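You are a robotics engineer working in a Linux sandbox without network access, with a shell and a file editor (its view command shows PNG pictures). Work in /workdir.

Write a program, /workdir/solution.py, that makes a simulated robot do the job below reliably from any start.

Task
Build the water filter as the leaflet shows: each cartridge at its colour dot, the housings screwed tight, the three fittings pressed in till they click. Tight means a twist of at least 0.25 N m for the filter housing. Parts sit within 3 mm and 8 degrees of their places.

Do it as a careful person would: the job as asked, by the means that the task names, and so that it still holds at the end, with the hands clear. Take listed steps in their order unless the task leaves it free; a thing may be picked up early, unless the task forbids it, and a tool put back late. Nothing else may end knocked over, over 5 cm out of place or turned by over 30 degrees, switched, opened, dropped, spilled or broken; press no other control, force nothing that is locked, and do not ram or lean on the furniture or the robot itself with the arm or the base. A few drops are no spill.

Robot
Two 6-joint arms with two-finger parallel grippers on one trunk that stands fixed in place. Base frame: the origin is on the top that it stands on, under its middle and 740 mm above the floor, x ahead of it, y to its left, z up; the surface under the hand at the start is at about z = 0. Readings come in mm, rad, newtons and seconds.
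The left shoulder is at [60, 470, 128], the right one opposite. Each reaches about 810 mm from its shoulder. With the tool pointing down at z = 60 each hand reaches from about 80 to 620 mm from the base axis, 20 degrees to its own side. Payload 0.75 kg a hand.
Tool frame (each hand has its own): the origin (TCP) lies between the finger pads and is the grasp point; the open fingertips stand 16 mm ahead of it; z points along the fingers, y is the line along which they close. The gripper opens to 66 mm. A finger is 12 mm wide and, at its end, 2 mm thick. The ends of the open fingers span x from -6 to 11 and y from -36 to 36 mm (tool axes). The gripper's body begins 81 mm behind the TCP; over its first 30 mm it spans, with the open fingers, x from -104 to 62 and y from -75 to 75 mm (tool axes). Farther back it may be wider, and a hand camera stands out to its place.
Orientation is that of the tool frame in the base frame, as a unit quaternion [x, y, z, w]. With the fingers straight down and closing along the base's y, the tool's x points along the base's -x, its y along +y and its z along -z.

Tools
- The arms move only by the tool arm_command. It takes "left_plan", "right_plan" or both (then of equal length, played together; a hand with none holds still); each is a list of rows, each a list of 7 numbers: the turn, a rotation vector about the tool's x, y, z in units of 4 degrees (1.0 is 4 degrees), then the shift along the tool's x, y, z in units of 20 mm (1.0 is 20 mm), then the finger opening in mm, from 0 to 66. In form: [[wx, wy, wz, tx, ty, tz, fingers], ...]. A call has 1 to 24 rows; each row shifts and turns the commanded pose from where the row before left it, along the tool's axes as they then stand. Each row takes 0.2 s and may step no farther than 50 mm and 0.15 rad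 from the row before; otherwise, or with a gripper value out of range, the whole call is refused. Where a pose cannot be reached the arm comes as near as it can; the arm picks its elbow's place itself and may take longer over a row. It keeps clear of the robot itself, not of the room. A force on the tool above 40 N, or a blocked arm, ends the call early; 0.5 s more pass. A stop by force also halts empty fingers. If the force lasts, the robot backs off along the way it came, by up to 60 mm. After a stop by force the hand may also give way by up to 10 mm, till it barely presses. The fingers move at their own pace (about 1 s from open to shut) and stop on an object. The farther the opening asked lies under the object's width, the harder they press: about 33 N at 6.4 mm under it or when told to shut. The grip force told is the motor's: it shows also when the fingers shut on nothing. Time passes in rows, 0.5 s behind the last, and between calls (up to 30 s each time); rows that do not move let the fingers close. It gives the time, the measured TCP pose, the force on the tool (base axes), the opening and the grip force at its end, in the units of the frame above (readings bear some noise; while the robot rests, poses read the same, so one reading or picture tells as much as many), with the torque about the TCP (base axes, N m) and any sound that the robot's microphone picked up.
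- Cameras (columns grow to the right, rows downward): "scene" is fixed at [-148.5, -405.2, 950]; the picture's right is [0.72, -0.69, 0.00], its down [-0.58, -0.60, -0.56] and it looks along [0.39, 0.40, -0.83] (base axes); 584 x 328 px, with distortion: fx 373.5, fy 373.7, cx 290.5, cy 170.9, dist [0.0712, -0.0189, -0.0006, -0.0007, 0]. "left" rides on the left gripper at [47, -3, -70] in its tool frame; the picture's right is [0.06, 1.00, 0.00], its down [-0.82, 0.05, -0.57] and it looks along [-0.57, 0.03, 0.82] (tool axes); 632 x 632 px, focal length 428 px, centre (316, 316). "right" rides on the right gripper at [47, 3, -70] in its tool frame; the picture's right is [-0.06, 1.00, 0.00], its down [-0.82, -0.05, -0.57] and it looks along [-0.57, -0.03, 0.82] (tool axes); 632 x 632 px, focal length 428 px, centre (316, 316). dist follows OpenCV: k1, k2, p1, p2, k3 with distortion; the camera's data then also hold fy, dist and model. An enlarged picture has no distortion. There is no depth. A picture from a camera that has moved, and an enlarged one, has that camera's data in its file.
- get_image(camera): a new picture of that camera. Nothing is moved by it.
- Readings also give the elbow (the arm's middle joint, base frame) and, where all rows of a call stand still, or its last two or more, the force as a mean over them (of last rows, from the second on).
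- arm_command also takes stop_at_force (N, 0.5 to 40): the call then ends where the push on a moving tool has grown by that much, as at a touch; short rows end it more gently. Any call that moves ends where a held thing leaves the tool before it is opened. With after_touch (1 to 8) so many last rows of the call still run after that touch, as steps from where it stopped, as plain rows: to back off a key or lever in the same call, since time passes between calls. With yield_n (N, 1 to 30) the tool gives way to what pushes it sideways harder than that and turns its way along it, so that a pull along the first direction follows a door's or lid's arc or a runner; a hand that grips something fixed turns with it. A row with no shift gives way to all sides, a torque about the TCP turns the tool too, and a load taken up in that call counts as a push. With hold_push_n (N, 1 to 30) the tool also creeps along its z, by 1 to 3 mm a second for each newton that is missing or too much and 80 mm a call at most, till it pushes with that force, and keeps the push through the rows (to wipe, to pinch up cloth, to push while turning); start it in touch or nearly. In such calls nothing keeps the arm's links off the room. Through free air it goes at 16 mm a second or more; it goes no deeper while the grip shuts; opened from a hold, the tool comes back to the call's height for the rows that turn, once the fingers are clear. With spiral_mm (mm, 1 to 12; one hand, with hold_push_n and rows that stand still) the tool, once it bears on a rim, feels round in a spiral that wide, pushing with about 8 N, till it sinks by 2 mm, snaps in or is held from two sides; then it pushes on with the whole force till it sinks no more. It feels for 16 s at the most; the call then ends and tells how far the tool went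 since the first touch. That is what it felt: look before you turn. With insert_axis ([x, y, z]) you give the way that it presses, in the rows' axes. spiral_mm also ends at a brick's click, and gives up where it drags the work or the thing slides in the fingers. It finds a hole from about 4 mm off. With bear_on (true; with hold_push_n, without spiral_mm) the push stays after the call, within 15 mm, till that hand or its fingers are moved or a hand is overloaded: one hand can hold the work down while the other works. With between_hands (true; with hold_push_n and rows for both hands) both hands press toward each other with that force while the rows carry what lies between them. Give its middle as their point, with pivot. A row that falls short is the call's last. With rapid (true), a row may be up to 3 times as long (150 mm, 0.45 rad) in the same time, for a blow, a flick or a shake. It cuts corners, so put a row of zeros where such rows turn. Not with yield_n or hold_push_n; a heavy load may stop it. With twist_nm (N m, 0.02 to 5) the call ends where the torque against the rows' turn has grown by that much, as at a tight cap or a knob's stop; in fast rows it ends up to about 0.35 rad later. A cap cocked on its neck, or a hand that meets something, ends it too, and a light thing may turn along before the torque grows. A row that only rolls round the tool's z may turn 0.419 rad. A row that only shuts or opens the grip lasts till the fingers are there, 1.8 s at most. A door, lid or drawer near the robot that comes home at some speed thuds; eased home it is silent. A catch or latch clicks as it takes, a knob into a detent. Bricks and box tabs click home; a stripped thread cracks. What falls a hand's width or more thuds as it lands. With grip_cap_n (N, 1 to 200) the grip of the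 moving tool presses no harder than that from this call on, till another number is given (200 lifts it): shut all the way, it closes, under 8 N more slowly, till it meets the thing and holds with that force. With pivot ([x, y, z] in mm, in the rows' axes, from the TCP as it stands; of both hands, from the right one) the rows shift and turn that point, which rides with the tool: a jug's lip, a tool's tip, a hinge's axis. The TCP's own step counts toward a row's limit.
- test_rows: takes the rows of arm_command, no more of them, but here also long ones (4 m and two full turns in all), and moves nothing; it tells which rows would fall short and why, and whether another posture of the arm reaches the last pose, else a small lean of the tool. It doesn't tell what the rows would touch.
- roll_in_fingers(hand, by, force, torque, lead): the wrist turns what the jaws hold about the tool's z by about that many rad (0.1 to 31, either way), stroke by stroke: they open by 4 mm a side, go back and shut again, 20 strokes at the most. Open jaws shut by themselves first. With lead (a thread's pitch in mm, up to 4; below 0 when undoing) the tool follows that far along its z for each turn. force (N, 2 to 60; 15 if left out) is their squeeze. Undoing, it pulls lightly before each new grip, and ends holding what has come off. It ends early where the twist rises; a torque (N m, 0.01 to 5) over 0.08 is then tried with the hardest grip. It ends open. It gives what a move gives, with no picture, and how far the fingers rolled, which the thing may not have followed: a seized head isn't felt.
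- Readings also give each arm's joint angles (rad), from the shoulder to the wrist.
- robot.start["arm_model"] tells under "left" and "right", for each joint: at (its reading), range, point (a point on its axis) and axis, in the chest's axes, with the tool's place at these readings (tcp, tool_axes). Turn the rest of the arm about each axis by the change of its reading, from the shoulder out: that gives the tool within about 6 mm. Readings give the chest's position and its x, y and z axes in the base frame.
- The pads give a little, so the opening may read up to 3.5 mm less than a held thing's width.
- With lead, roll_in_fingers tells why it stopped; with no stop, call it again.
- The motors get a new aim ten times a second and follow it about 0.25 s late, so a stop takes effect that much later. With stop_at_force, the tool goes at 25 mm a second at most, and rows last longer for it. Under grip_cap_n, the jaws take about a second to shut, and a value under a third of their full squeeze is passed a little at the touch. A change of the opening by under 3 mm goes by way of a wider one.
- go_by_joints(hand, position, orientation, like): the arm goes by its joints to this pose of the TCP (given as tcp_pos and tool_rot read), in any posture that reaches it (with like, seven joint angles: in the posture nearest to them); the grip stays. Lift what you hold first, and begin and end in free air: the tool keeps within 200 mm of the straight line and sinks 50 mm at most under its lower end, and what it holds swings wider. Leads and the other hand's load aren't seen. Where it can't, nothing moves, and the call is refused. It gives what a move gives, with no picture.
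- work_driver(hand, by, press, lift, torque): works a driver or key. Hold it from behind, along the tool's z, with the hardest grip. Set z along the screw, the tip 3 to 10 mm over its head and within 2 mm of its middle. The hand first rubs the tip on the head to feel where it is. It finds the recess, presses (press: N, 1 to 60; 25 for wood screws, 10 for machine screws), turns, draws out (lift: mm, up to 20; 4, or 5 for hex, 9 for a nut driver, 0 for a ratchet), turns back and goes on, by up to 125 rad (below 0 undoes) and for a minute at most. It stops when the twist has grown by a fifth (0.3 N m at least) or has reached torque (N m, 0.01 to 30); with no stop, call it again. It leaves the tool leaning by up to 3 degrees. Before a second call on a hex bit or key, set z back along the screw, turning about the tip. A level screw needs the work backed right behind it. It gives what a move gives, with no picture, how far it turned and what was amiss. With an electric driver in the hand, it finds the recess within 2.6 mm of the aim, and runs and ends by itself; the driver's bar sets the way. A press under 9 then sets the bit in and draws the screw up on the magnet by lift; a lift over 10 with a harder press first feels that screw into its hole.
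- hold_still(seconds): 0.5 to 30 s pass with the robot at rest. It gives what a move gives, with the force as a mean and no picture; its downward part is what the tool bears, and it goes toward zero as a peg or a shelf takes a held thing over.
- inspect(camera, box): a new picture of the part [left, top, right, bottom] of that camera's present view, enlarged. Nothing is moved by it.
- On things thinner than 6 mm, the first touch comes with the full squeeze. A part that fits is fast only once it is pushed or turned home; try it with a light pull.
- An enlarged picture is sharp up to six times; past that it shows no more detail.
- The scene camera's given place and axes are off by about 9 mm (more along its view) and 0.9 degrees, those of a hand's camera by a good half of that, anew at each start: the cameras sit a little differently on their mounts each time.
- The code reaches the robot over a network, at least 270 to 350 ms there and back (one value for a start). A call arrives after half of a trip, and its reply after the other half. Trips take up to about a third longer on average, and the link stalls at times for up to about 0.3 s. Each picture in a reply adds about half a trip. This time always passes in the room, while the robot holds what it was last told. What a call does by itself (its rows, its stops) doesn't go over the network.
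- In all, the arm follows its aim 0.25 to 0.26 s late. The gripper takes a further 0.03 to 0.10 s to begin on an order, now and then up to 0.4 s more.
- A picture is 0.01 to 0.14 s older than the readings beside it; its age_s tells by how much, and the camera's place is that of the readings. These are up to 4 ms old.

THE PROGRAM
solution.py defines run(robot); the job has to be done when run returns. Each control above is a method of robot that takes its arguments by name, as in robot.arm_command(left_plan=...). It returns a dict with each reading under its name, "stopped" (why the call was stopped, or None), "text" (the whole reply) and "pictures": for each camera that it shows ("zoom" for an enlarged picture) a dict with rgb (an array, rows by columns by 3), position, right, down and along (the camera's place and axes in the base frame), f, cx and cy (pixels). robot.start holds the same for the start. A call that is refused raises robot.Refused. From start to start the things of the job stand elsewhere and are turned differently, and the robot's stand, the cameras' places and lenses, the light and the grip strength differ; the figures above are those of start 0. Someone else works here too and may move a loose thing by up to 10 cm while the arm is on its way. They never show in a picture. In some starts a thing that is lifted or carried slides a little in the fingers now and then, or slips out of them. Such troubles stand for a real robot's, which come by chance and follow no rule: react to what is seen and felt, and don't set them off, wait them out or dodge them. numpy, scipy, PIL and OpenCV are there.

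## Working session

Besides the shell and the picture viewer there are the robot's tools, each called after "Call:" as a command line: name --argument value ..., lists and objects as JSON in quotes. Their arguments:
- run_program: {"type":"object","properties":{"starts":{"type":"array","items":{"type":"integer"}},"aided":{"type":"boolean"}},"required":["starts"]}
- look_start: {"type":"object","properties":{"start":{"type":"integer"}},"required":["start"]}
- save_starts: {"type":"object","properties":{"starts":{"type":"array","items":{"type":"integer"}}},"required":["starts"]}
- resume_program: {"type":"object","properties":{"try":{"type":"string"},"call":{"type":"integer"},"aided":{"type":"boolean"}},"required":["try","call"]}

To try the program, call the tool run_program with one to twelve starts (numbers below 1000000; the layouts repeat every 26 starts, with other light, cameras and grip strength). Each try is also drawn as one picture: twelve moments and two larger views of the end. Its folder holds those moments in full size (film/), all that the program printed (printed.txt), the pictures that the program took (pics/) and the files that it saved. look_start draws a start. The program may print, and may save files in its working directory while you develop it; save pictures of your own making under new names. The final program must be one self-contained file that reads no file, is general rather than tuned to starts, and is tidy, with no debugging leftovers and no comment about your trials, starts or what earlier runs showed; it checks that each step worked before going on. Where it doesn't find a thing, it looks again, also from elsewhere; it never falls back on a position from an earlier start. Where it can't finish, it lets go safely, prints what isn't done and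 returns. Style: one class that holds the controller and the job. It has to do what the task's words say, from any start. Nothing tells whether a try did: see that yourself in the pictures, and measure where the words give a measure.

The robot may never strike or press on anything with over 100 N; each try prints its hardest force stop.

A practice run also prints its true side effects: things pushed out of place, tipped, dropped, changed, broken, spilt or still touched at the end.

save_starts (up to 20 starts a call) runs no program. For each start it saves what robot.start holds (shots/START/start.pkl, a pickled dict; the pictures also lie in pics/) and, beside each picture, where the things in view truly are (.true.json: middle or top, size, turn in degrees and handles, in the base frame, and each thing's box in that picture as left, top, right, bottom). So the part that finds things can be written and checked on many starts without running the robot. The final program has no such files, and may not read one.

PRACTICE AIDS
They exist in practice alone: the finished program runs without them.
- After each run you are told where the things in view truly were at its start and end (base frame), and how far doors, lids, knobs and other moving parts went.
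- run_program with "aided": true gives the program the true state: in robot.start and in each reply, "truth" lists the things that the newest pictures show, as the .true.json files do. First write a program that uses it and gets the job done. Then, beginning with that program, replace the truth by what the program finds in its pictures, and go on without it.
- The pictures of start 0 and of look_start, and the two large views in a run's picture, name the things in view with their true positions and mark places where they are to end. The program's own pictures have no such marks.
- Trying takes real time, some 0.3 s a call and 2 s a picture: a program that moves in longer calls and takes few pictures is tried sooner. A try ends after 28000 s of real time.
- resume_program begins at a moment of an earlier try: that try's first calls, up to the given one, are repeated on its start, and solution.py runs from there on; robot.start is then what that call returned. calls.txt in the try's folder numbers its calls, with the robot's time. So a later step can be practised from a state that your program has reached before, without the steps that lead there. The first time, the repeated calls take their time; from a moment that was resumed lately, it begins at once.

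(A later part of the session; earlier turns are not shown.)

```bash
cd /workdir/dev; cat src/f_look.py src/g_plan.py
```

```text
    # ---- looking

    def look(self, arm):
        """A view from the arm's camera. The camera's place in it is also the finest reading of the arm's pose."""
        picture = self.robot.get_image(camera=arm.name)["pictures"][arm.name]
        turn = Rotation.from_matrix(np.transpose([picture[key] for key in ("right", "down", "along")])).as_rotvec()
        reading = pose(turn, picture["position"]) @ inverse(arm.drawn.mount)
        arm.q, arm.picture = joints_for(arm.drawn, reading, 1), picture
        arm.trim = 0.8 * arm.trim + 0.2 * (reading - arm.reading)[:3, 3]
        arm.view = make_view(picture, self.tool(arm), arm.build.mount, arm.gap)
        return arm.view

    def viewpoints(self, arm, targets, distances, slant, count=600):
        """Random postures from which the camera has one of the targets just above the fingertips."""
        tilt, swing, roll = RANDOM.random((3, count)) ** [[0.5], [1], [1]] * [[slant], [2 * np.pi], [2 * np.pi]]
        cameras = (moved(RANDOM.choice(np.atleast_2d(targets), count)) @ spin(Z, swing) @ spin(X, np.pi - tilt) @ spin(Z, roll)
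                   @ moved(-np.outer(RANDOM.uniform(*distances, count), Z)) @ spin(X, -0.27))
        q = joints_for(arm.build, cameras @ inverse(arm.build.mount), 2)
        return q[joint_room(q) > 0.1]

    def only_clear(self, arm, postures, berth=20.0):
        return postures[self.leeway(arm, postures, arm.gap, self.bodies(arm), self.load(arm), 3) > berth]

    def tour(self, arm, postures):
        """Views from the postures, the nearest first."""
        postures = list(postures)
        while postures:
            self.travel(arm, postures.pop(norm((np.array(postures) - arm.q) * JOINT_REACH, axis=1).argmin()))
            yield self.look(arm)

    def sight_fingers(self, arm, pictures):
        views = [make_view(picture, np.eye(4), arm.build.mount, None) for picture in pictures]
        fit = max((fit_pose(views, finger_outline(WIDE_OPEN), np.eye(4), arm.build.mount, BUILD_SPREAD[7] * share)
                   for share in (1, 1, 0.3)), key=lambda fit: fit.quality)
        return make_sighting(arm.name, None, views[0], fit, (0.002, 0.1))

    def sight_base(self, arm, view):
        """The base's fit in a view from an arm that is not yet calibrated, or None."""
        guesses = likely_poses([view], BASE, BASE.rests[0], np.array([50, -300]), np.array([600, 300]), 2)
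        fits = [fit_pose([view], BASE.shape, T @ spin(Z, half), T, (0.04, 0.04, 0.04, 6, 6, 12))
                for _, T in guesses for half in (0, np.pi)]
        fits = [fit for fit in fits if fit.quality > 0.6 and fit.count > 300]
        return max(fits, key=lambda fit: fit.quality + colour_score([view], BASE.shape, fit.pose) / 2, default=None)

    def calibrate(self):
        """Learns the true build of both arms and where their cameras sit, from many views of the base."""
        sightings, base = {}, None
        for arm in self.arms:
            self.park(arm)
        for arm, wanted in ((self.left, 8), (self.right, 9), (self.left, 9)):
            self.park(self.other(arm))
            pictures, strays = [], 0
            while len(used := [s.q for s in sightings.values() if s.hand == arm.name and s.q is not None]) < wanted:
                if len(pictures) > 2 * wanted or strays > 2:
                    raise Setback("the base is not to be seen at rest")
                if base is None or not used:
                    choice = self.viewpoints(arm, (290, 0, 0) if base is None else base[:3, 3], (400, 480), 0.5, 3000)
                else:
                    choice = self.viewpoints(arm, apply(base, NECKS) / 2 + base[:3, 3] / 2, (220, 420), 0.75, 4000)
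                choice = self.only_clear(arm, choice[:400], 38 if len(used) < 3 else 20)
                novelty = norm((choice[:, None] - np.array(used + [arm.q])) * (4, 3, 2, 1.5, 1.5, 0.6), axis=-1).min(1)
                self.travel(arm, choice[np.argmax(novelty * bool(pictures) - norm((choice - arm.q) * JOINT_REACH, axis=1) / 400)])
                view = self.look(arm)
                pictures.append(arm.picture)
                if len(used) in (0, 5):
                    sightings[arm.name] = self.sight_fingers(arm, pictures[-6:])
                    view = make_view(arm.picture, self.tool(arm), inverse(sightings[arm.name].pose), arm.gap)
                fit = self.sight_base(arm, view)
                if fit and base is None:
                    base = levelled(fit.pose)
                if fit and (abs(twist(inverse(base) @ fit.pose)) > np.repeat((0.35, 110 if len(used) < 4 else 20), 3)).any():
                    strays += 1
                elif fit:
                    sightings[len(sightings)] = make_sighting(arm.name, arm.q, view, fit, (0.0005, 0.15))
                    builds, base, misses = calibrate(list(sightings.values()), base)
                    self.left.build, self.right.build = builds.values()
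        if np.sort(misses)[-3] > 8 or misses[-1] > 8:
            raise Setback("the views of the base do not agree")
        self.base = self.note(BASE, base)

    def note(self, kind, T):
        self.things.append(Record(kind=kind, pose=T, seat=None, fast=False, fallen=False, not_at=[]))
        return self.things[-1]

    def survey(self, arm, count=7):
        """Views from above that together cover the arm's side of the table, most of it twice."""
        self.park(self.other(arm))
        spots = np.array(box(range(-40, 721, 40), -arm.build.side * np.arange(-20, 621, 40), (0, 100)), float)
        spots = spots[clearance(spots, FIXTURES) > 0]
        choice = self.only_clear(arm, self.viewpoints(arm, spots[spots[:, 2] == 0], (400, 470), 0.3, 1000))
        cameras = tool_pose(arm.build, choice) @ arm.build.mount
        covers = pixel(arm.view.free, project(arm.view, apply(inverse(cameras), spots)))
        covers &= angle_between(cameras[:, None, :3, 3] - spots, Z) < 0.65
        wanted, chosen = np.ones(len(spots)), []
        for _ in range(count):
            chosen.append(np.argmax(covers @ wanted))
            wanted[covers[chosen[-1]]] *= 0.25
            covers[chosen[-1]] = False
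        return list(self.tour(arm, choice[chosen]))


    def past_others(self, views, thing):
        """Tells the views what may hide a thing from them, and where they show things that are known already."""
        hands = [(hand_shape(round(arm.gap)), self.tool(arm)) for arm in self.arms]
        for view in views:
            fresh = [hand for arm, hand in zip(self.arms, hands[::-1]) if arm.view is view]
            view.hidden_by, vacant = self.bodies(but=[thing], keep_out=False) + fresh, view.free.astype(np.uint8)
            for other in self.things:
                if other is not thing and other.kind.name not in ("base", "board", "bar", "spout"):
                    blot_out(vacant, view, apply(self.where(other), other.kind.points))
            view.vacant = vacant > 0
        return views

    def can_rest(self, thing, T):
        """Whether a thing at T would lie on something, and not inside it."""
        if thing.kind.name not in PARTS:
            return True
        points = apply(T, [thing.kind.shape.middle * Z, *thing.kind.points])
        room = np.minimum(clearance(points, self.bodies(but=[thing], keep_out=False)), points[:, 2])
        return room[0] > -3 and room.min() < 7 and (room < -5).mean() < 0.3

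    def discover(self, views, thing, low, high):
        """Searches the views for a thing between the corners low and high. Says whether it was found."""
        kind, views = thing.kind, self.past_others(views, thing)
        low, high = np.maximum(low, self.table[0]), np.minimum(high, self.table[1])
        guesses = [T for rest in kind.rests for _, T in likely_poses(views, kind, rest, low, np.maximum(high, low + 30), 7)
                   if self.can_rest(thing, T)]
        fits = [fit_resting(views, kind, T, askew=thing.fallen) for T in sorted(guesses, key=lambda T: -promise(views, kind, T))[:5]]
        alike = [place(self.where(other), kind.shape.middle) for other in self.things if other.kind is kind and other is not thing]
        fits = [fit for fit in fits if fit.merit > LEAST_MERIT and self.can_rest(thing, fit.pose) and all(
            norm(place(fit.pose, kind.shape.middle) - middle) > 0.8 * np.ptp(kind.points[:, 1]) for middle in alike + thing.not_at)]
        say('discover', kind.name, [(round(f.merit, 2), place(f.pose, kind.shape.middle).round()) for f in sorted(fits, key=lambda f: -f.merit)[:3]])
        if fits:
            thing.pose = max(fits, key=lambda fit: fit.merit).pose
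        return bool(fits)

    def take_stock(self):
        """Finds the walls and everything on the table."""
        kinds = [LEAFLET, BOARD, BOARD, HOUSING, HOUSING, HOUSING, *CARTRIDGES.values(), SEAL, SEAL, SEAL, ELBOW, SPOUT, STOPPER]
        self.things = [self.base]
        missing, views = [self.note(kind, NOWHERE) for kind in kinds], []
        for _ in range(3):
            views += self.survey(self.left) + self.survey(self.right)
            self.table = np.array([(-60, table_edge(views, 1, -520, -700)),
                                   (table_edge(views, 0, 670, 800), table_edge(views, 1, 560, 720))])
            missing = [thing for thing in missing if not self.discover(views, thing, *self.table)]
            if all(thing.kind is STOPPER or thing.kind is ELBOW for thing in missing):
                break
        self.walls[:2], self.keep_out = self.table[1], []
        boards = [levelled(thing.pose) for thing in self.things if thing.kind is BOARD and thing.pose is not NOWHERE]
        for seal in [thing for thing in self.things if thing.kind is SEAL]:
            for board in boards:
                spot = (inverse(board) @ seal.pose)[:3, 3] * (1, 1, 0)
                if (abs(spot) < BOARD.shape.high).all():
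                    seal.pose = self.note(BAR, board @ moved(spot)).pose @ SEAL.rests[0]

    def views_of(self, arm, thing, count, distances, slant=0.7):
        """Views of where a thing is thought to be, from different sides."""
        points = apply(self.where(thing), RANDOM.permutation(thing.kind.points)[:12])
        choice = self.only_clear(arm, self.viewpoints(arm, points.mean(0), distances, slant, 3000)[:250])
        eyes = (tool_pose(arm.build, choice) @ arm.build.mount)[:, :3, 3]
        rays = np.linspace(points, eyes[:, None], 40)[3:-4]
        worth = 3 * (clearance(rays, self.bodies(arm, [thing], False), 5.0) > 3).all(0).mean(1)
        worth = worth - norm((choice - arm.q) * JOINT_REACH, axis=1) / 1500 - norm(eyes - points.mean(0), axis=1) / 300
        chosen = []
        for _ in range(min(count, len(choice))):
            chosen.append(np.argmax(worth))
            worth -= 1.5 * ramp(angle_between(eyes - points.mean(0), eyes[chosen[-1]] - points.mean(0)), 0.7, 0)
            worth -= norm((choice - choice[chosen[-1]]) * JOINT_REACH, axis=1) / 1000
        if not chosen and distances[1] < 500:
            return self.views_of(arm, thing, count, np.add(distances, 80), slant + 0.15)
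        if not chosen:
            raise Setback(f"there is no place to look at the {thing.kind.name} from")
        return self.past_others(list(self.tour(arm, choice[chosen])), thing)

    def nearer(self, thing):
        """The arm on a thing's side of the table; the other is parked."""
        arm = self.left if self.where(thing)[1, 3] > 0 else self.right
        self.park(self.other(arm))
        return arm

    def confirm(self, thing):
        """Looks closely at where a loose thing is thought to be. Says whether it is there or near."""
        views, middle = self.views_of(self.nearer(thing), thing, 2, (160, 260)), place(thing.pose, thing.kind.shape.middle)
        fit = fit_resting(views, thing.kind, thing.pose, askew=True)
        if fit.merit < 1.5 * LEAST_MERIT and self.discover(views, thing, middle[:2] - 60, middle[:2] + 60):
            fit = max(fit, fit_resting(views, thing.kind, thing.pose, askew=True), key=lambda fit: fit.merit)
        thing.pose = fit.pose
        return fit.merit > 1.25 * LEAST_MERIT

    def locate(self, thing):
        """Finds a loose thing: where it was, else round there, else anywhere on the table."""
        if thing.pose is not NOWHERE:
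            if self.confirm(thing):
                return
            views, spot = self.views_of(self.nearer(thing), thing, 3, (340, 450), 0.5), thing.pose[:2, 3]
            if self.discover(views, thing, spot - 200, spot + 200) and self.confirm(thing):
                return
        thing.fallen = True
        for _ in range(2):
            views, thing.not_at = self.survey(self.left) + self.survey(self.right), []
            while len(thing.not_at) < 3 and self.discover(views, thing, *self.table):
                if self.confirm(thing):
                    thing.not_at = []
                    return
                thing.not_at.append(place(thing.pose, thing.kind.shape.middle))
        thing.pose = NOWHERE
        raise Setback(f"the {thing.kind.name} is nowhere to be seen")

    def see_hold(self, arm, views):
        """Finds how the held part sits in the fingers."""
        tool, views = self.tool(arm), self.past_others(views, arm.held)
        fits = []
        for wider in (1, 2.5, 4):
            fits.append(fit_thing(views, arm.held.kind, tool @ arm.hold, tool @ moved(10 * Z),
                                  np.multiply((0.04, 0.1, 0.04, 2.5, 0.4, 2.5), wider)))
            if fits[-1].match > 0.55:
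                break
        fit = max(fits, key=lambda fit: fit.match)
        if fit.match > LEAST_MERIT:
            say('hold', twist(inverse(tool) @ fit.pose @ inverse(arm.hold)) * [57, 57, 57, 1, 1, 1])
            arm.hold = inverse(tool) @ fit.pose

    def see_base(self, views, spot):
        """Finds the base anew round one of its spots, as it stands loose. Says whether enough of it showed."""
        guess, views = levelled(self.base.pose), self.past_others(views, self.base)
        for wider in (1, 3):
            fit = fit_thing(views, BASE, guess, guess @ moved(spot), (0.003, 0.003, 0.02 * wider, 3 * wider, 3 * wider, 1))
            if fit.match > 0.45 and fit.count > 30 * wider:
                say('base', place(fit.pose, spot) - place(self.base.pose, spot))
                self.base.pose = fit.pose
                return fit.count > 70
        return False

    def find_base(self, spot, arm):
        """Finds the base with an arm's camera: where it was, else round there."""
        for distances in ((220, 340), (340, 460), (340, 460)):
            views = self.views_of(arm, self.base, 2, distances)
            if self.see_base(views, spot):
                return
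            fits = [fit for view in views if (fit := self.sight_base(arm, view))]
            if fits:
                self.base.pose = max(fits, key=lambda fit: fit.quality).pose
        raise Setback("the base is nowhere to be seen")

    def read_dots(self):
        """The colours of the dots at the three necks."""
        votes = np.zeros((len(NECKS), len(COLOURS)))
        for _ in range(4):
            arm = self.nearer(self.base)
            self.find_base(ORIGIN, arm)
            for k, neck in enumerate(NECKS):
                points = apply(self.base.pose, neck + DOT + box((-2, 0, 2), (-2, 0, 2), (0,)))
                seen = in_sight(arm.view, points)
                colours = pixel(arm.view.image, project(arm.view, apply(inverse(arm.view.camera), points)))
                votes[k] += [(tint_match(colours, colour) * seen).mean() for colour in COLOURS]
            say('dots', votes.round(1).tolist())
            *_, second, best = sorted((votes[range(3), order].sum(), order) for order in itertools.permutations(range(3)))
            if best[0] > second[0] + 0.7:
                return [COLOURS[k] for k in best[1]]
        raise Setback("the colour dots cannot be read")

    def examine(self, thing, seat):
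        """Looks from two sides at a part that has been put in. Gives its twist from the seat; None if it isn't there."""
        views = self.views_of(self.nearer(thing), thing, 2, (150, 260), 0.9)
        if not self.see_base(views, seat[:3, 3]):
            self.find_base(seat[:3, 3], self.nearer(thing))
        T = self.where(thing)
        fits = [fit_thing(self.past_others(views, thing), thing.kind, T, T, (lean, lean, 0.001 if thing.kind.is_round else 0.1, 1.5, 1.5, rise))
                for lean, rise in ((0.02, 1.5), (0.1, 6))]
        fit = fits[1] if fits[1].match > fits[0].match + 0.05 else fits[0]
        say('examined', thing.kind.name, twist(inverse(self.base.pose @ seat) @ fit.pose) * [57, 57, 57, 1, 1, 1], fit.match, fit.merit)
        return twist(inverse(self.base.pose @ seat) @ fit.pose) if fit.match > 0.4 else None

    # ---- choosing grips

    def rate(self, arm, tools, widths, shifts, thing):
        """The cost of each tool pose for gripping a thing that is moved by the shifts; infinite where it won't do."""
        ways = [tools, tools @ moved(-14 * Z), tools @ STAND_OFF, *(moved(shift) @ tools for shift in shifts)]
        q, bodies = joints_for(arm.build, np.array(ways), 2), self.bodies(but=[thing])
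        inside = np.where(np.ptp(q, axis=0).max(-1) < 1.2, joint_room(q).min(0), -1)
        comfort = np.where(inside > 0, 4.0, 0)
        for width, postures in itertools.product(set(widths), q):
            some = np.flatnonzero((widths == width) & (comfort > 1))
            room, need = self.rooms(arm, postures[some], opening_for(width), bodies, far=26.0)
            comfort[some] = np.minimum(comfort[some], (room / need).min(1))
        lean = angle_between(tools[:, :3, 2], -Z)
        costs = 2 * ramp(inside, 0.25, 0) + 5 * ramp(comfort, 4, 1) ** 2 + 1.5 * lean ** 2
        return np.where(comfort > 1, costs + self.whim * RANDOM.random(len(costs)), np.inf)

    def way_out(self, thing):
        """The shifts by which a thing comes free: straight up, or first out from under what hangs over it."""
        boards = [other for other in self.things if other.kind is BOARD or other.kind is BAR]
        points, bodies = apply(thing.pose, thing.kind.points), self.bodies(but=[thing, *boards])
        least = min(clearance(points + 4 * Z, bodies).min(), 3) - 0.5
        for length in (0, 30, 70, 120, 170):
            ways = [np.array([4 * Z, 4 * Z + aside, 45 * Z + aside]) for aside in length * spin(Z, SPINS[:24 if length else 1])[:, :3, 0]]
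            rooms = np.array([clearance(points + np.linspace(way[:2], way[1:], 25).reshape(-1, 1, 3), bodies).min(1) for way in ways])
            if (rooms.min(1) > least).any():
                return ways[np.argmax(np.where(rooms.min(1) > least, rooms.mean(1), -np.inf))][0 if length else 2:]
        return np.array([45 * Z])

    def seating_costs(self, arm, thing, seat, tools, widths):
        return self.rate(arm, self.base.pose @ moved(thing.kind.drop * Z) @ seat @ tools, widths,
                         [(thing.kind.hover + 20) * Z], thing)

    def ending_costs(self, arm, thing, seat):
        """For each grip in the part's table, the cost of seating it with that grip."""
        table = grip_table(thing.kind.name)
        least = np.full(table.groups.max() + 1, np.inf)
        np.minimum.at(least, table.groups, self.seating_costs(arm, thing, seat, table.tools, table.widths))
        return least[table.groups] + table.costs

    def meeting(self, thing, grips):
        """A pose in which both arms can hold a part, each with its (arm, tool, width); None if there is none."""
        poses = pose(Rotation.random(2500, random_state=RANDOM).as_rotvec(), RANDOM.uniform((170, -130, 170), (430, 130, 340), (2500, 3)))
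        poses = poses @ moved(-thing.kind.shape.middle)
        postures = [joints_for(arm.build, np.array([poses @ tool, poses @ tool @ STAND_OFF]), 2) for arm, tool, _ in grips]
        inside = joint_room(np.concatenate(postures)).min(0)
        costs = poses[:, 2, 3] / 200 + 2 * ramp(inside, 0.4, 0) + sum(abs(q[0, :, 3:]).sum(1) for q in postures) / 4
        for i in [i for i in np.argsort(costs) if inside[i] > 0.1][:60]:
            if all(self.leeway(arm, q[:, i], opening_for(width), self.bodies(but=[thing])
                               + self.arm_bodies(self.other(arm), others[0, i], width)[1:],
                               apply(inverse(tool), thing.kind.points), 3).min() > 20
                   for (arm, tool, width), q, others in zip(grips, postures, postures[::-1])):
                return poses[i]
        return None

    def passing(self, thing, grip, costs):
        """The best way to pass a part on from a grip, given the other hand's costs: (cost, index, pose) or None."""
        table, (arm, tool, width) = grip_table(thing.kind.name), grip
        choice = partners(table, np.flatnonzero(costs < np.inf), tool, width)
        costs = costs + 1.5 * (1 + table.tools[:, :3, 2] @ tool[:3, 2])
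        for i in sorted(choice, key=lambda i: costs[i])[:8]:
            T = self.meeting(thing, [grip, (self.other(arm), table.tools[i], table.widths[i])])
            if T is not None:
                return costs[i], i, T
        return None

    def passing_twice(self, thing, grip, costs):
        """As passing, but such that the first hand can take the part back with a grip of finite cost."""
        table = grip_table(thing.kind.name)
        between, choice = np.full(len(costs), np.inf), partners(table, np.arange(len(costs)), *grip[1:])
        for i in np.argsort(costs + RANDOM.random(len(costs)))[:5]:
            some = partners(table, choice, table.tools[i], table.widths[i])
            between[some] = np.minimum(between[some], costs[i] + table.costs[some] + table.tools[some, :3, 2] @ table.tools[i, :3, 2])
        return self.passing(thing, grip, between)

    def first_grip(self, thing, endings, shifts):
        """The arm and the grip with which to pick a part up, so that it is seated with the fewest changes of hand."""
        table = grip_table(thing.kind.name)
        picks = np.array([self.rate(arm, thing.pose @ table.tools, table.widths, shifts, thing) + table.costs for arm in self.arms])
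        totals = picks + [endings[arm.name] for arm in self.arms]
        order = [divmod(k, picks.shape[1]) for k in np.argsort(picks + 2 * RANDOM.random(picks.shape), axis=None)[:14] if picks.flat[k] < np.inf]
        say('grips', (picks < np.inf).sum(1), [(e < np.inf).sum() for e in endings.values()], (totals < np.inf).sum(1), totals.min())
        for changes, (k, i) in itertools.product((1, 2), order):
            arm = self.arms[k]
            last = endings[self.other(arm).name if changes == 1 else arm.name]
            if picks[k, i] + 10 * changes + last.min() < totals.min() - 3:
                way = (self.passing if changes == 1 else self.passing_twice)(thing, (arm, table.tools[i], table.widths[i]), last)
                totals[k, i] = min(totals[k, i], picks[k, i] + 10 * changes + (way[0] if way else np.inf))
        if totals.min() == np.inf:
            raise Setback(f"there is no way to grip the {thing.kind.name}")
        k, i = divmod(totals.argmin(), totals.shape[1])
        say('pick', self.arms[k].name, table.widths[i], 'cost', picks[k, i], totals.min(), 'lean', np.degrees(angle_between((thing.pose @ table.tools[i])[:3, 2], -Z)), shifts[-1])
        return self.arms[k], i

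    def best_stroke(self, thing):
        """The arm, the jaws' width and the row of grips through which a housing on its neck is best turned."""
        table, strokes = grip_table(thing.kind.name), []
        for arm in self.arms:
            tools = self.where(thing) @ table.tools
            costs, q = self.rate(arm, tools, table.widths, [], thing), joints_for(arm.build, tools)
            for group in set(table.groups[table.costs < 2]):
                run = []
                for i in np.tile(np.flatnonzero(table.groups == group)[::-1], 2):
                    run = run[-23:] + [i] if run and abs(q[i] - q[run[-1]]).max() < 0.6 else [i]
                    run = run * bool(costs[i] < np.inf)
                    if len(run) > 2:
                        lean = angle_between(tools[i, :3, 2], -Z)
                        strokes.append((20 / (len(run) - 1) + costs[run].max() / 2 + 3 * lean - table.widths[i] / 10, arm, run))
        if not strokes:
            raise Setback("there is no way to turn the housing")
        _, arm, run = min(strokes, key=lambda stroke: stroke[0])
        say('stroke', arm.name, table.widths[run[0]], len(run), 'lean', np.degrees(angle_between(table.tools[run[0], :3, 2], -Z)))
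        return arm, table.widths[run[0]], table.tools[run]
```

```bash
cd /workdir/dev; cat src/c_parts.py; cat wrap.py ed.py ev; python -c "import pyflakes" ; python -c "import pylint"
```

```text
# ---------------------------------------------------------------------------------------------- the hand, the room

WIDE_OPEN = 66.0
PAD_MIDDLE = 2.8    # the tool's x at the middle of the fingertips
FINGER_CORNERS = np.array(box((-1.6, 8.3), (0, 2), (16,)) + box((-15.5, 16), (3.5, 19), (-20,))
                          + box((-22, 24), (5, 27), (-35,)) + box((-27, 28), (6.5, 29), (-50,)), float)
FINGER_EDGES = np.array([[(15.3, 17.8, -20), (8.3, 2, 16)], [(8.3, 0, 16), (-1.55, 0, 16)],
                         [(-1.55, 0, 16), (-24, 6.2, -45)]])
PALM = join(block(box((-24, 24), (-75, 75), (-99, -73))), block(box((-112, 20), (-22, 22), (-135, -92))),
            block(box((15, 62), (-12, 12), (-98, -68))))
FIXTURES = [(lathe([(0, 45), (70, 45), (80, 32), (500, 32)]), np.eye(4))] + [
    (lathe([(0, 108), (20, 108), (22, 75), (80, 72), (170, 62)]), moved((60, y, 0))) for y in (-470, 470)]
ROOM_LOW, ROOM_HIGH = np.array([-300, -800, 0]), np.array([680, 575, 750.0])    # till the walls have been seen
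UPPER_ARM = np.array(box((-13, 85), (-50, 50), (312,)) + box((-13,), (-50, 50), (120, 220)), float)
UNSURVEYED = [(block(box((-200, 800), (-800, 800), (0, 180)), pitch=500), np.eye(4)),
              (block(box((470, 800), (-320, 320), (0, 280)), pitch=500), np.eye(4))]


@functools.cache
def hand_shape(gap):
    fingers = [block((corners + gap / 2 * Y) * (1, sign, 1), pitch=pitch) for sign in (-1, 1) for corners, pitch in
               ((FINGER_CORNERS[:8], 8), (np.r_[FINGER_CORNERS[4:], box((-20, 20), (6, 28), (-73,))], 24))]
    return join(PALM, *fingers)


def hand_margin(points):
    """The room that points of the hand need round them: the least at the fingertips, whose place is known best."""
    return 0.5 + 6 * ramp(points[:, 2], 10, -90)


def opening_for(width):
    return min(width + 11, WIDE_OPEN)


def finger_outline(gap):
    lines = [(line + gap / 2 * Y) * (1, sign, 1) for line in FINGER_EDGES for sign in (-1, 1)]
    return make_shape(edges=[(*p, *unit(b - a)) for a, b in lines for p in np.linspace(a, b, 20)[1:-1]], skin=[0] * 7)


def limbs(frames):
    """Upper arm, forearm and wrist as (start, end, radius)."""
    shoulder, elbow, wrist, flange = (frames[k][..., None, :3, 3] for k in (1, 2, 4, 5))
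    return [(shoulder, elbow, 40), (elbow, wrist, 32), (wrist, flange, 38)]


def limb_distance(points, start, end, radius):
    share = np.clip(((points - start) * (end - start)).sum(-1) / ((end - start) ** 2).sum(-1), 0, 1)
    return norm(points - start - share[..., None] * (end - start), axis=-1) - radius


# ----------------------------------------------------------------------------------------------------- the things
# A part's z runs along its axis from the end that goes into the base. Branch and hook point along -y, as on the
# leaflet, where they point to the side of the base that has the colour dots.

DECK, NECK_TOP, SPIGOT_TOP, PORT_TOP, BOARD_TOP, BAR_TOP = 28.0, 44.0, 52.0, 42.0, 20.0, 28.0
NECKS = [np.array([x, 0, DECK]) for x in (-85.0, 0.0, 85.0)]
DOT = np.array([0, -38.0, 0])
PORTS = {"elbow": np.array([-145, 0, DECK]), "stopper": np.array([145, -28, DECK]), "spout": np.array([145, 28, DECK])}
COLOURS = ("orange", "black", "green")
UPRIGHT, LYING = np.eye(4), spin(Y, np.pi / 2)
SPINS = round_angles(24)
THREAD_TOP, SEAL_TOP = 14.0, 5.0    # heights of a housing over the deck: set on, and screwed down
LEAD = 3 / (2 * np.pi)              # of the thread, in mm per rad


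def base_shape():
    pieces = [block(box((-165, 165), (-50, 50), (0, 25)) + box((-164, 164), (-49, 49), (26.4,)), "white",
                    [rectangle(164, 49, 26.4)])]
    for neck in NECKS:
        pieces += [lathe([(0, 21.9), (15.4, 21.9)], bore=18.2, at=moved(neck), rims=[(0, 22), (15.4, 21.9), (15.9, 18.2)]),
                   lathe([(0, 6.5), (22, 6.5), (24, 4.5)], at=moved(neck), rims=[(22, 6.5), (24, 4.5)]),
                   lathe([(-1, 6.85), (0.15, 6.85)], at=moved(neck + DOT), rims=[(0.15, 6.85)])]
    for port, r, mouth, tint in zip(PORTS.values(), (9.85, 8.85, 10.85), (6.5, 5.5, 7.5), ("blue", "red", "any")):
        pieces.append(lathe([(0, r), (13.9, r)], tint, mouth, moved(port), [(0, r), (13.9, r), (13.9, mouth)]))
    return join(*pieces)


def leaflet_shape():
    front = [(-210, 37, 265), (-210, -96, 1), (210, -96, 1), (210, 37, 265)]
    back = [(-210, 37, 265), (-210, 95, 0), (210, 95, 0), (210, 37, 265)]
    return join(block(np.r_[front, front + 2 * Y], "white", [front + front[:1]], 30), block(np.r_[back, back + 2 * Y], pitch=99))


def seal_shape():
    return lathe([(0.4, 27.5), (4.6, 27.5)], "black", 23, rims=list(itertools.product((0.4, 4.6), (23, 27.5))))


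def cartridge_shape(tint):
    return join(lathe([(8.3, 16.9), (92, 16.9)], tint, 7), *(
        lathe([(0.5, 16.9), (8.3, 16.9)], bore=8.9, at=end, rims=[(0.5, 16.9), (1.8, 6.9)])
        for end in (np.eye(4), pose(np.pi * X, 100 * Z))), lathe([(99, 14), (99.55, 14)], tint, 11, rims=[]))


def housing_shape():
    clear_body = lathe([(16, 26), (98, 26)], bore=22.6, rims=[])
    return join(lathe([(0, 27), (15.8, 27)], bore=22.6, rims=[(0, 27), (15.8, 27), (15.8, 22.6)]),
                make_shape(skin=clear_body.skin),
                lathe([(98.2, 27), (102, 27), (104, 25)], "white", rims=[(98.2, 27), (102, 27)]),
                lathe([(104, 17), (118.4, 17), (120, 15.5)], "white"))


def stem_shape(radius, tint):
    return lathe([(0, radius - 1), (1.5, radius), (14, radius)], tint, rims=[(0, radius - 1)])


def elbow_shape():
    branch = pose(np.pi / 2 * X, 32 * Z)
    return join(stem_shape(5, "blue"), lathe([(14, 9), (39, 9), (42, 6)], "blue"),
                lathe([(7, 6.9), (26, 6.9)], "blue", at=branch, rims=[(26, 6.9)]))


def stopper_shape():
    return join(stem_shape(4, "red"), lathe([(14, 9), (30, 9), (32, 7)], "red"))


def spout_shape():
    bend = [np.array([0, 32 * np.cos(a) - 32, 129 + 32 * np.sin(a)]) for a in np.linspace(0, np.pi, 9)]
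    course = [44 * Z, *bend, bend[-1] - 13.7 * Z]
    return join(stem_shape(6, "any"), lathe([(14, 13), (40, 13), (44, 9)], "grey"),
                *(lathe([(0, 4.85), (norm(b - a), 4.85)], "grey", at=frame(X, unit(b - a), a),
                        rims=[(norm(b - a), 4.85)] * (b is course[-1])) for a, b in itertools.pairwise(course)))


def grips(centre, width, cost, axis=UPRIGHT, spins=SPINS, depth=9.0, lean=np.pi):
    """Ways to grip a rod at a point of its axis: the jaws spun round the axis, the hand leaning from it."""
    leans = [angle for angle in SPINS - np.pi if abs(angle) <= lean]
    tools = (moved(centre) @ axis @ spin(Z, spins) @ spin(Y, np.add(leans, np.pi))[:, None]
             @ moved((-PAD_MIDDLE, 0, -depth)))
    return [Record(tools=row, width=width, cost=cost) for row in tools]


def make_kind(name, shape, attitudes=(UPRIGHT,), levels=(0,), is_round=False, solid=None, grips=(), entry=0, hover=0, drop=0):
    """A kind of thing, with the poses in which it can rest over the origin.

    A part also has its grips and three heights over its seat: where it is clear of everything (hover), where it
    meets the base (entry), and where it may be let go (drop).
    """
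    rests = []
    for attitude, level in itertools.product(attitudes, levels):
        middle, lowest = place(attitude, shape.middle), apply(attitude, shape.skin[:, :3])[:, 2].min()
        rests.append(moved((-middle[0], -middle[1], level - lowest)) @ attitude)
    return Record(name=name, shape=shape, solid=solid or shape, rests=rests, is_round=is_round,
                  points=shape.skin[::2 * (len(shape.skin) // 300) + 1, :3], grips=grips, entry=entry, hover=hover or entry, drop=drop)


BASE = make_kind("base", base_shape(), solid=join(
    base_shape(), block(box((-165, 165), (-50, 50), (-50, DECK)), pitch=500),
    *(lathe([(-10, 9), (14, 9)], at=moved(port)) for port in PORTS.values())))
BOARD = make_kind("board", block(box((-134, 134), (-114, 114), (0, 19.5)), "board", [rectangle(134, 114, 19.5)]),
                  solid=block(box((-134, 134), (-114, 114), (-50, 19.5)), pitch=500))
BAR = make_kind("bar", block(box((-14, 14), (-40, 40), (BOARD_TOP, BAR_TOP))))
LEAFLET = make_kind("leaflet", leaflet_shape())
SEAL = make_kind("seal", seal_shape(), [UPRIGHT], (BAR_TOP, BOARD_TOP, 0), True, entry=16, drop=4,
                 grips=grips(2.5 * Z, 55, 0, depth=11, lean=0.8) + grips(2.5 * Z, 55, 3, depth=14.6, lean=0.1))
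CARTRIDGES = {tint: make_kind(tint + " cartridge", cartridge_shape(tint), [UPRIGHT, LYING], (2, BOARD_TOP), True,
                              entry=24,
                              grips=grips(82 * Z, 34, 0) + grips(50 * Z, 34, 2) + grips(18 * Z, 34, 3))
              for tint in COLOURS}
HOUSING = make_kind("housing", housing_shape(), [UPRIGHT, LYING], (BOARD_TOP, 0), True,
                    lathe([(0, 27), (104, 27), (104, 17), (120, 17)]), entry=16, hover=100, drop=THREAD_TOP,
                    grips=grips(113 * Z, 34, 0) + grips(90 * Z, 54, 1) + grips(50 * Z, 54, 3) + grips(12 * Z, 54, 4))
ELBOW = make_kind("elbow", elbow_shape(), [LYING, inverse(LYING), UPRIGHT], (0, BOARD_TOP), entry=14,
                  grips=grips(33 * Z, 18, 0) + grips(19 * Z, 18, 1, depth=10.5) + grips(6 * Z, 10, 3, depth=12)
                  + grips((0, -19, 32), 14, 2, spin(X, np.pi / 2), depth=11))
STOPPER = make_kind("stopper", stopper_shape(), [UPRIGHT, LYING], (0, BOARD_TOP), True, entry=14,
                    grips=grips(23 * Z, 18, 0, depth=10.5) + grips(6 * Z, 8, 3, depth=12))
SPOUT = make_kind("spout", spout_shape(), [spin(Y, 1.635), spin(Y, -1.635), UPRIGHT], (0, 12), entry=14,
                  grips=grips(28 * Z, 26, 0) + grips(62 * Z, 10, 1, depth=11) + grips(105 * Z, 10, 2, depth=12))


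@functools.cache
def grip_table(name):
    """Those grips of a part that the open fingers can come to. Of a round part, a group differs only in spin."""
    kind, rows = PARTS[name], []
    for group, row in enumerate(kind.grips):
        hand = hand_shape(min(row.width + 7, WIDE_OPEN)).skin[:, :3]
        swept = apply(row.tools, np.concatenate([hand - back * Z for back in (0, 6, 13, 21, 30)]))
        between = distance_to(hand_shape(row.width), apply(inverse(row.tools), kind.shape.skin[:, :3])).min(1)
        for tool in row.tools[(clearance(swept, [(kind.solid, UPRIGHT)], 2.0).min(1) > 1) & (between > -0.5)]:
            rows.append((tool, row.width, row.cost, group if kind.is_round else len(rows)))
    return Record(**dict(zip(("tools", "widths", "costs", "groups"), map(np.array, zip(*rows)))))


def partners(table, choice, tool, width):
    """Those of some grips in a table with which one hand can take a part from the other's grip."""
    choice = choice[table.tools[choice, :3, 2] @ tool[:3, 2] < 0.3]
    for back in (0, 12, 30):
        for other_width in set(table.widths[choice]):
            some = choice[table.widths[choice] == other_width]
            seen = inverse(tool) @ table.tools[some]
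            for T, shut, opened in ((seen, width, other_width), (inverse(seen), other_width, width)):
                hand = np.concatenate([hand_shape(gap).skin[k::3, :3] for k, gap in enumerate((opening_for(opened), opened)[:2 - bool(back)])])
                room = clearance(apply(T, hand - back * Z), [(hand_shape(shut), UPRIGHT)], 15.0)
                choice = np.setdiff1d(choice, some[(room < 1.5 + 1.5 * hand_margin(hand)).any(1)])
    return choice


PARTS = {kind.name: kind for kind in (SEAL, *CARTRIDGES.values(), HOUSING, ELBOW, STOPPER, SPOUT)}




# ======================= development wrapper (not part of the final program)
import pickle, time, traceback, copy
np.set_printoptions(legacy='1.25', precision=2, suppress=True, linewidth=200)
LOG = dict(calls=[], views=[], events=[], snaps=[], fits=[])
JOB = []
def say(*a):
    LOG['events'].append(f"[{len(LOG['calls'])}] " + ' '.join(f'{x:.2f}' if isinstance(x, (float, np.floating)) else str(x) for x in a))
def keep(views, kind, guess, fit):
    by = [f.name for f in traceback.extract_stack()[-5:-2]]
    if 'discover' in by: return
    LOG['fits'].append(dict(views=[getattr(v, 'index', -1) for v in views], kind=kind.name, guess=guess, pose=fit.pose, merit=fit.merit, by=by, call=len(LOG['calls'])))
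    m = place(fit.pose, kind.shape.middle); tr = getattr(JOB[0].robot, 'truth', None) if JOB else None
    tr = [np.array(t['centre']) - m for t in tr or [] if t['name'].endswith(kind.name.split()[-1])]
    say(f"fit#{len(LOG['fits']) - 1}", kind.name, f'm{fit.merit:.2f} t{fit.match:.2f} q{fit.quality:.2f} n{fit.count}', (m - place(guess, kind.shape.middle)).round(1), 'true-' + str(min(tr, key=norm).round(1)) if tr else '')
class Tap:
    def __init__(s, robot): s._r = robot; s.start = robot.start; s.Refused = robot.Refused; s.truth = None
    def __getattr__(s, name):
        def f(**k):
            t = time.time(); r = getattr(s._r, name)(**k)
            if r.get('truth'): s.truth = r['truth']
            extra = ' | '.join(l for l in r['text'].split('\n') if not l.startswith(('left_', 'right_', 'chest', 'left joints', 'right joints', 'clock')))
            LOG['calls'].append(dict(name=name, args={a: (len(b) if 'plan' in a else b) for a, b in k.items()}, dt=time.time() - t, extra=extra,
                r={a: b for a, b in r.items() if a not in ('pictures', 'text')}, aim={a.name: a.aim for a in JOB[0].arms}, bias={a.name: a.bias.copy() for a in JOB[0].arms},
                pics={c: {a: b for a, b in p.items() if a != 'rgb'} for c, p in r.get('pictures', {}).items()}))
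            if name != 'get_image' and extra.strip(' |'): say('  robot:', extra[:400])
            return r
        return f
_look = FilterBuilder.look
def look(self, arm):
    v = _look(self, arm); v.index = len(LOG['views'])
    LOG['views'].append(dict(call=len(LOG['calls']), hand=arm.name, q=arm.q, tool=self.tool(arm), mount=arm.build.mount, gap=arm.gap, reading=arm.reading,
        by=[f.name for f in traceback.extract_stack()[-6:-1]]))
    return v
FilterBuilder.look = look
KINDS = {k.name: k for k in [v for v in globals().values() if isinstance(v, Record) and hasattr(v, 'rests')] + list(CARTRIDGES.values())}
class Pk(pickle.Pickler):
    def persistent_id(s, o): return o.name if isinstance(o, Record) and hasattr(o, 'rests') else None
class Un(pickle.Unpickler):
    def persistent_load(s, n): return KINDS[n]
def snap(job, tag):
    import io
    d = {k: v for k, v in vars(job).items() if k not in ('robot', 'left', 'right', 'heard')}
    d['arms'] = [Record(**{k: v for k, v in vars(a).items() if k not in ('view', 'picture')}) for a in job.arms]
    b = io.BytesIO(); Pk(b).dump(d); LOG['snaps'].append((len(LOG['calls']), tag, b.getvalue())); say('SNAP', tag)
def restore(job, data):
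    import io
    fresh = job.left; vars(job).update(Un(io.BytesIO(data)).load()); job.left, job.right = job.arms
    for a in job.arms:
        a.view = None
        for k, v in vars(fresh).items(): vars(a).setdefault(k, v)
def run(robot):
    t0, c0 = time.time(), time.process_time(); job = FilterBuilder(Tap(robot)); JOB.append(job)
    try: main(job)
    except Exception: say(traceback.format_exc()); print(traceback.format_exc().splitlines()[-1][-150:])
    finally:
        snap(job, 'end')
        print(f"calls {len(LOG['calls'])} pics {len(LOG['views'])} real {time.time() - t0:.0f} cpu {time.process_time() - c0:.0f}")
        pickle.dump(LOG, open('log.pkl', 'wb')); open('events.txt', 'w').write('\n'.join(LOG['events']) + '\n')
import re,glob
def sub(f,a,b,n=1):
    p=glob.glob(f'/workdir/dev/src/{f}*.py')[0]; s=open(p).read(); assert s.count(a)>=1,(f,a); assert n==0 or s.count(a)==n,(f,a,s.count(a)); open(p,'w').write(s.replace(a,b))
def put(text,after=None):
    """replaces the def/method of the same name, or inserts it after another"""
    text=text.strip('\n')+'\n'; m=re.search(r'^( *)def (\w+)\(',text,re.M); ind,name=m.groups()
    for p in sorted(glob.glob('/workdir/dev/src/*.py')):
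        s=open(p).read(); m=re.search(rf'^(?:{ind}@.*\n)?{ind}def {after or name}\(.*\n(?:(?:\n)*{ind} .*\n)*',s,re.M)
        if m:
            s=s[:m.end()]+('\n' if ind else '\n\n')+text+s[m.end():] if after else s[:m.start()]+text+s[m.end():]
            open(p,'w').write(s); return
    raise KeyError(after or name)
def cut(name,ind='    '):
    for p in sorted(glob.glob('/workdir/dev/src/*.py')):
        s=open(p).read(); m=re.search(rf'^{ind}def {name}\(.*\n(?:(?:\n)*{ind} .*\n)*\n*',s,re.M)
        if m: open(p,'w').write(s[:m.start()]+s[m.end():]); return
    raise KeyError(name)
#!/bin/bash
# ev [run] : events without the fits
cd /workdir/runs; d=${1:-$(ls -d 0*|tail -1)}; d=${d/_s*t/_}; d=${d/_/_start}; echo $d; grep -vE "${2:-fit#| base \[| hold \[}" $d/events.txt | tr -s ' ' | sed 's/\.0\b//g;s/\[ /[/g;s/ \]/]/g' | cut -c1-${W:-200}Traceback (most recent call last):
  File "<string>", line 1, in <module>
    import pyflakes
ModuleNotFoundError: No module named 'pyflakes'
Traceback (most recent call last):
  File "<string>", line 1, in <module>
    import pylint
ModuleNotFoundError: No module named 'pylint'
```

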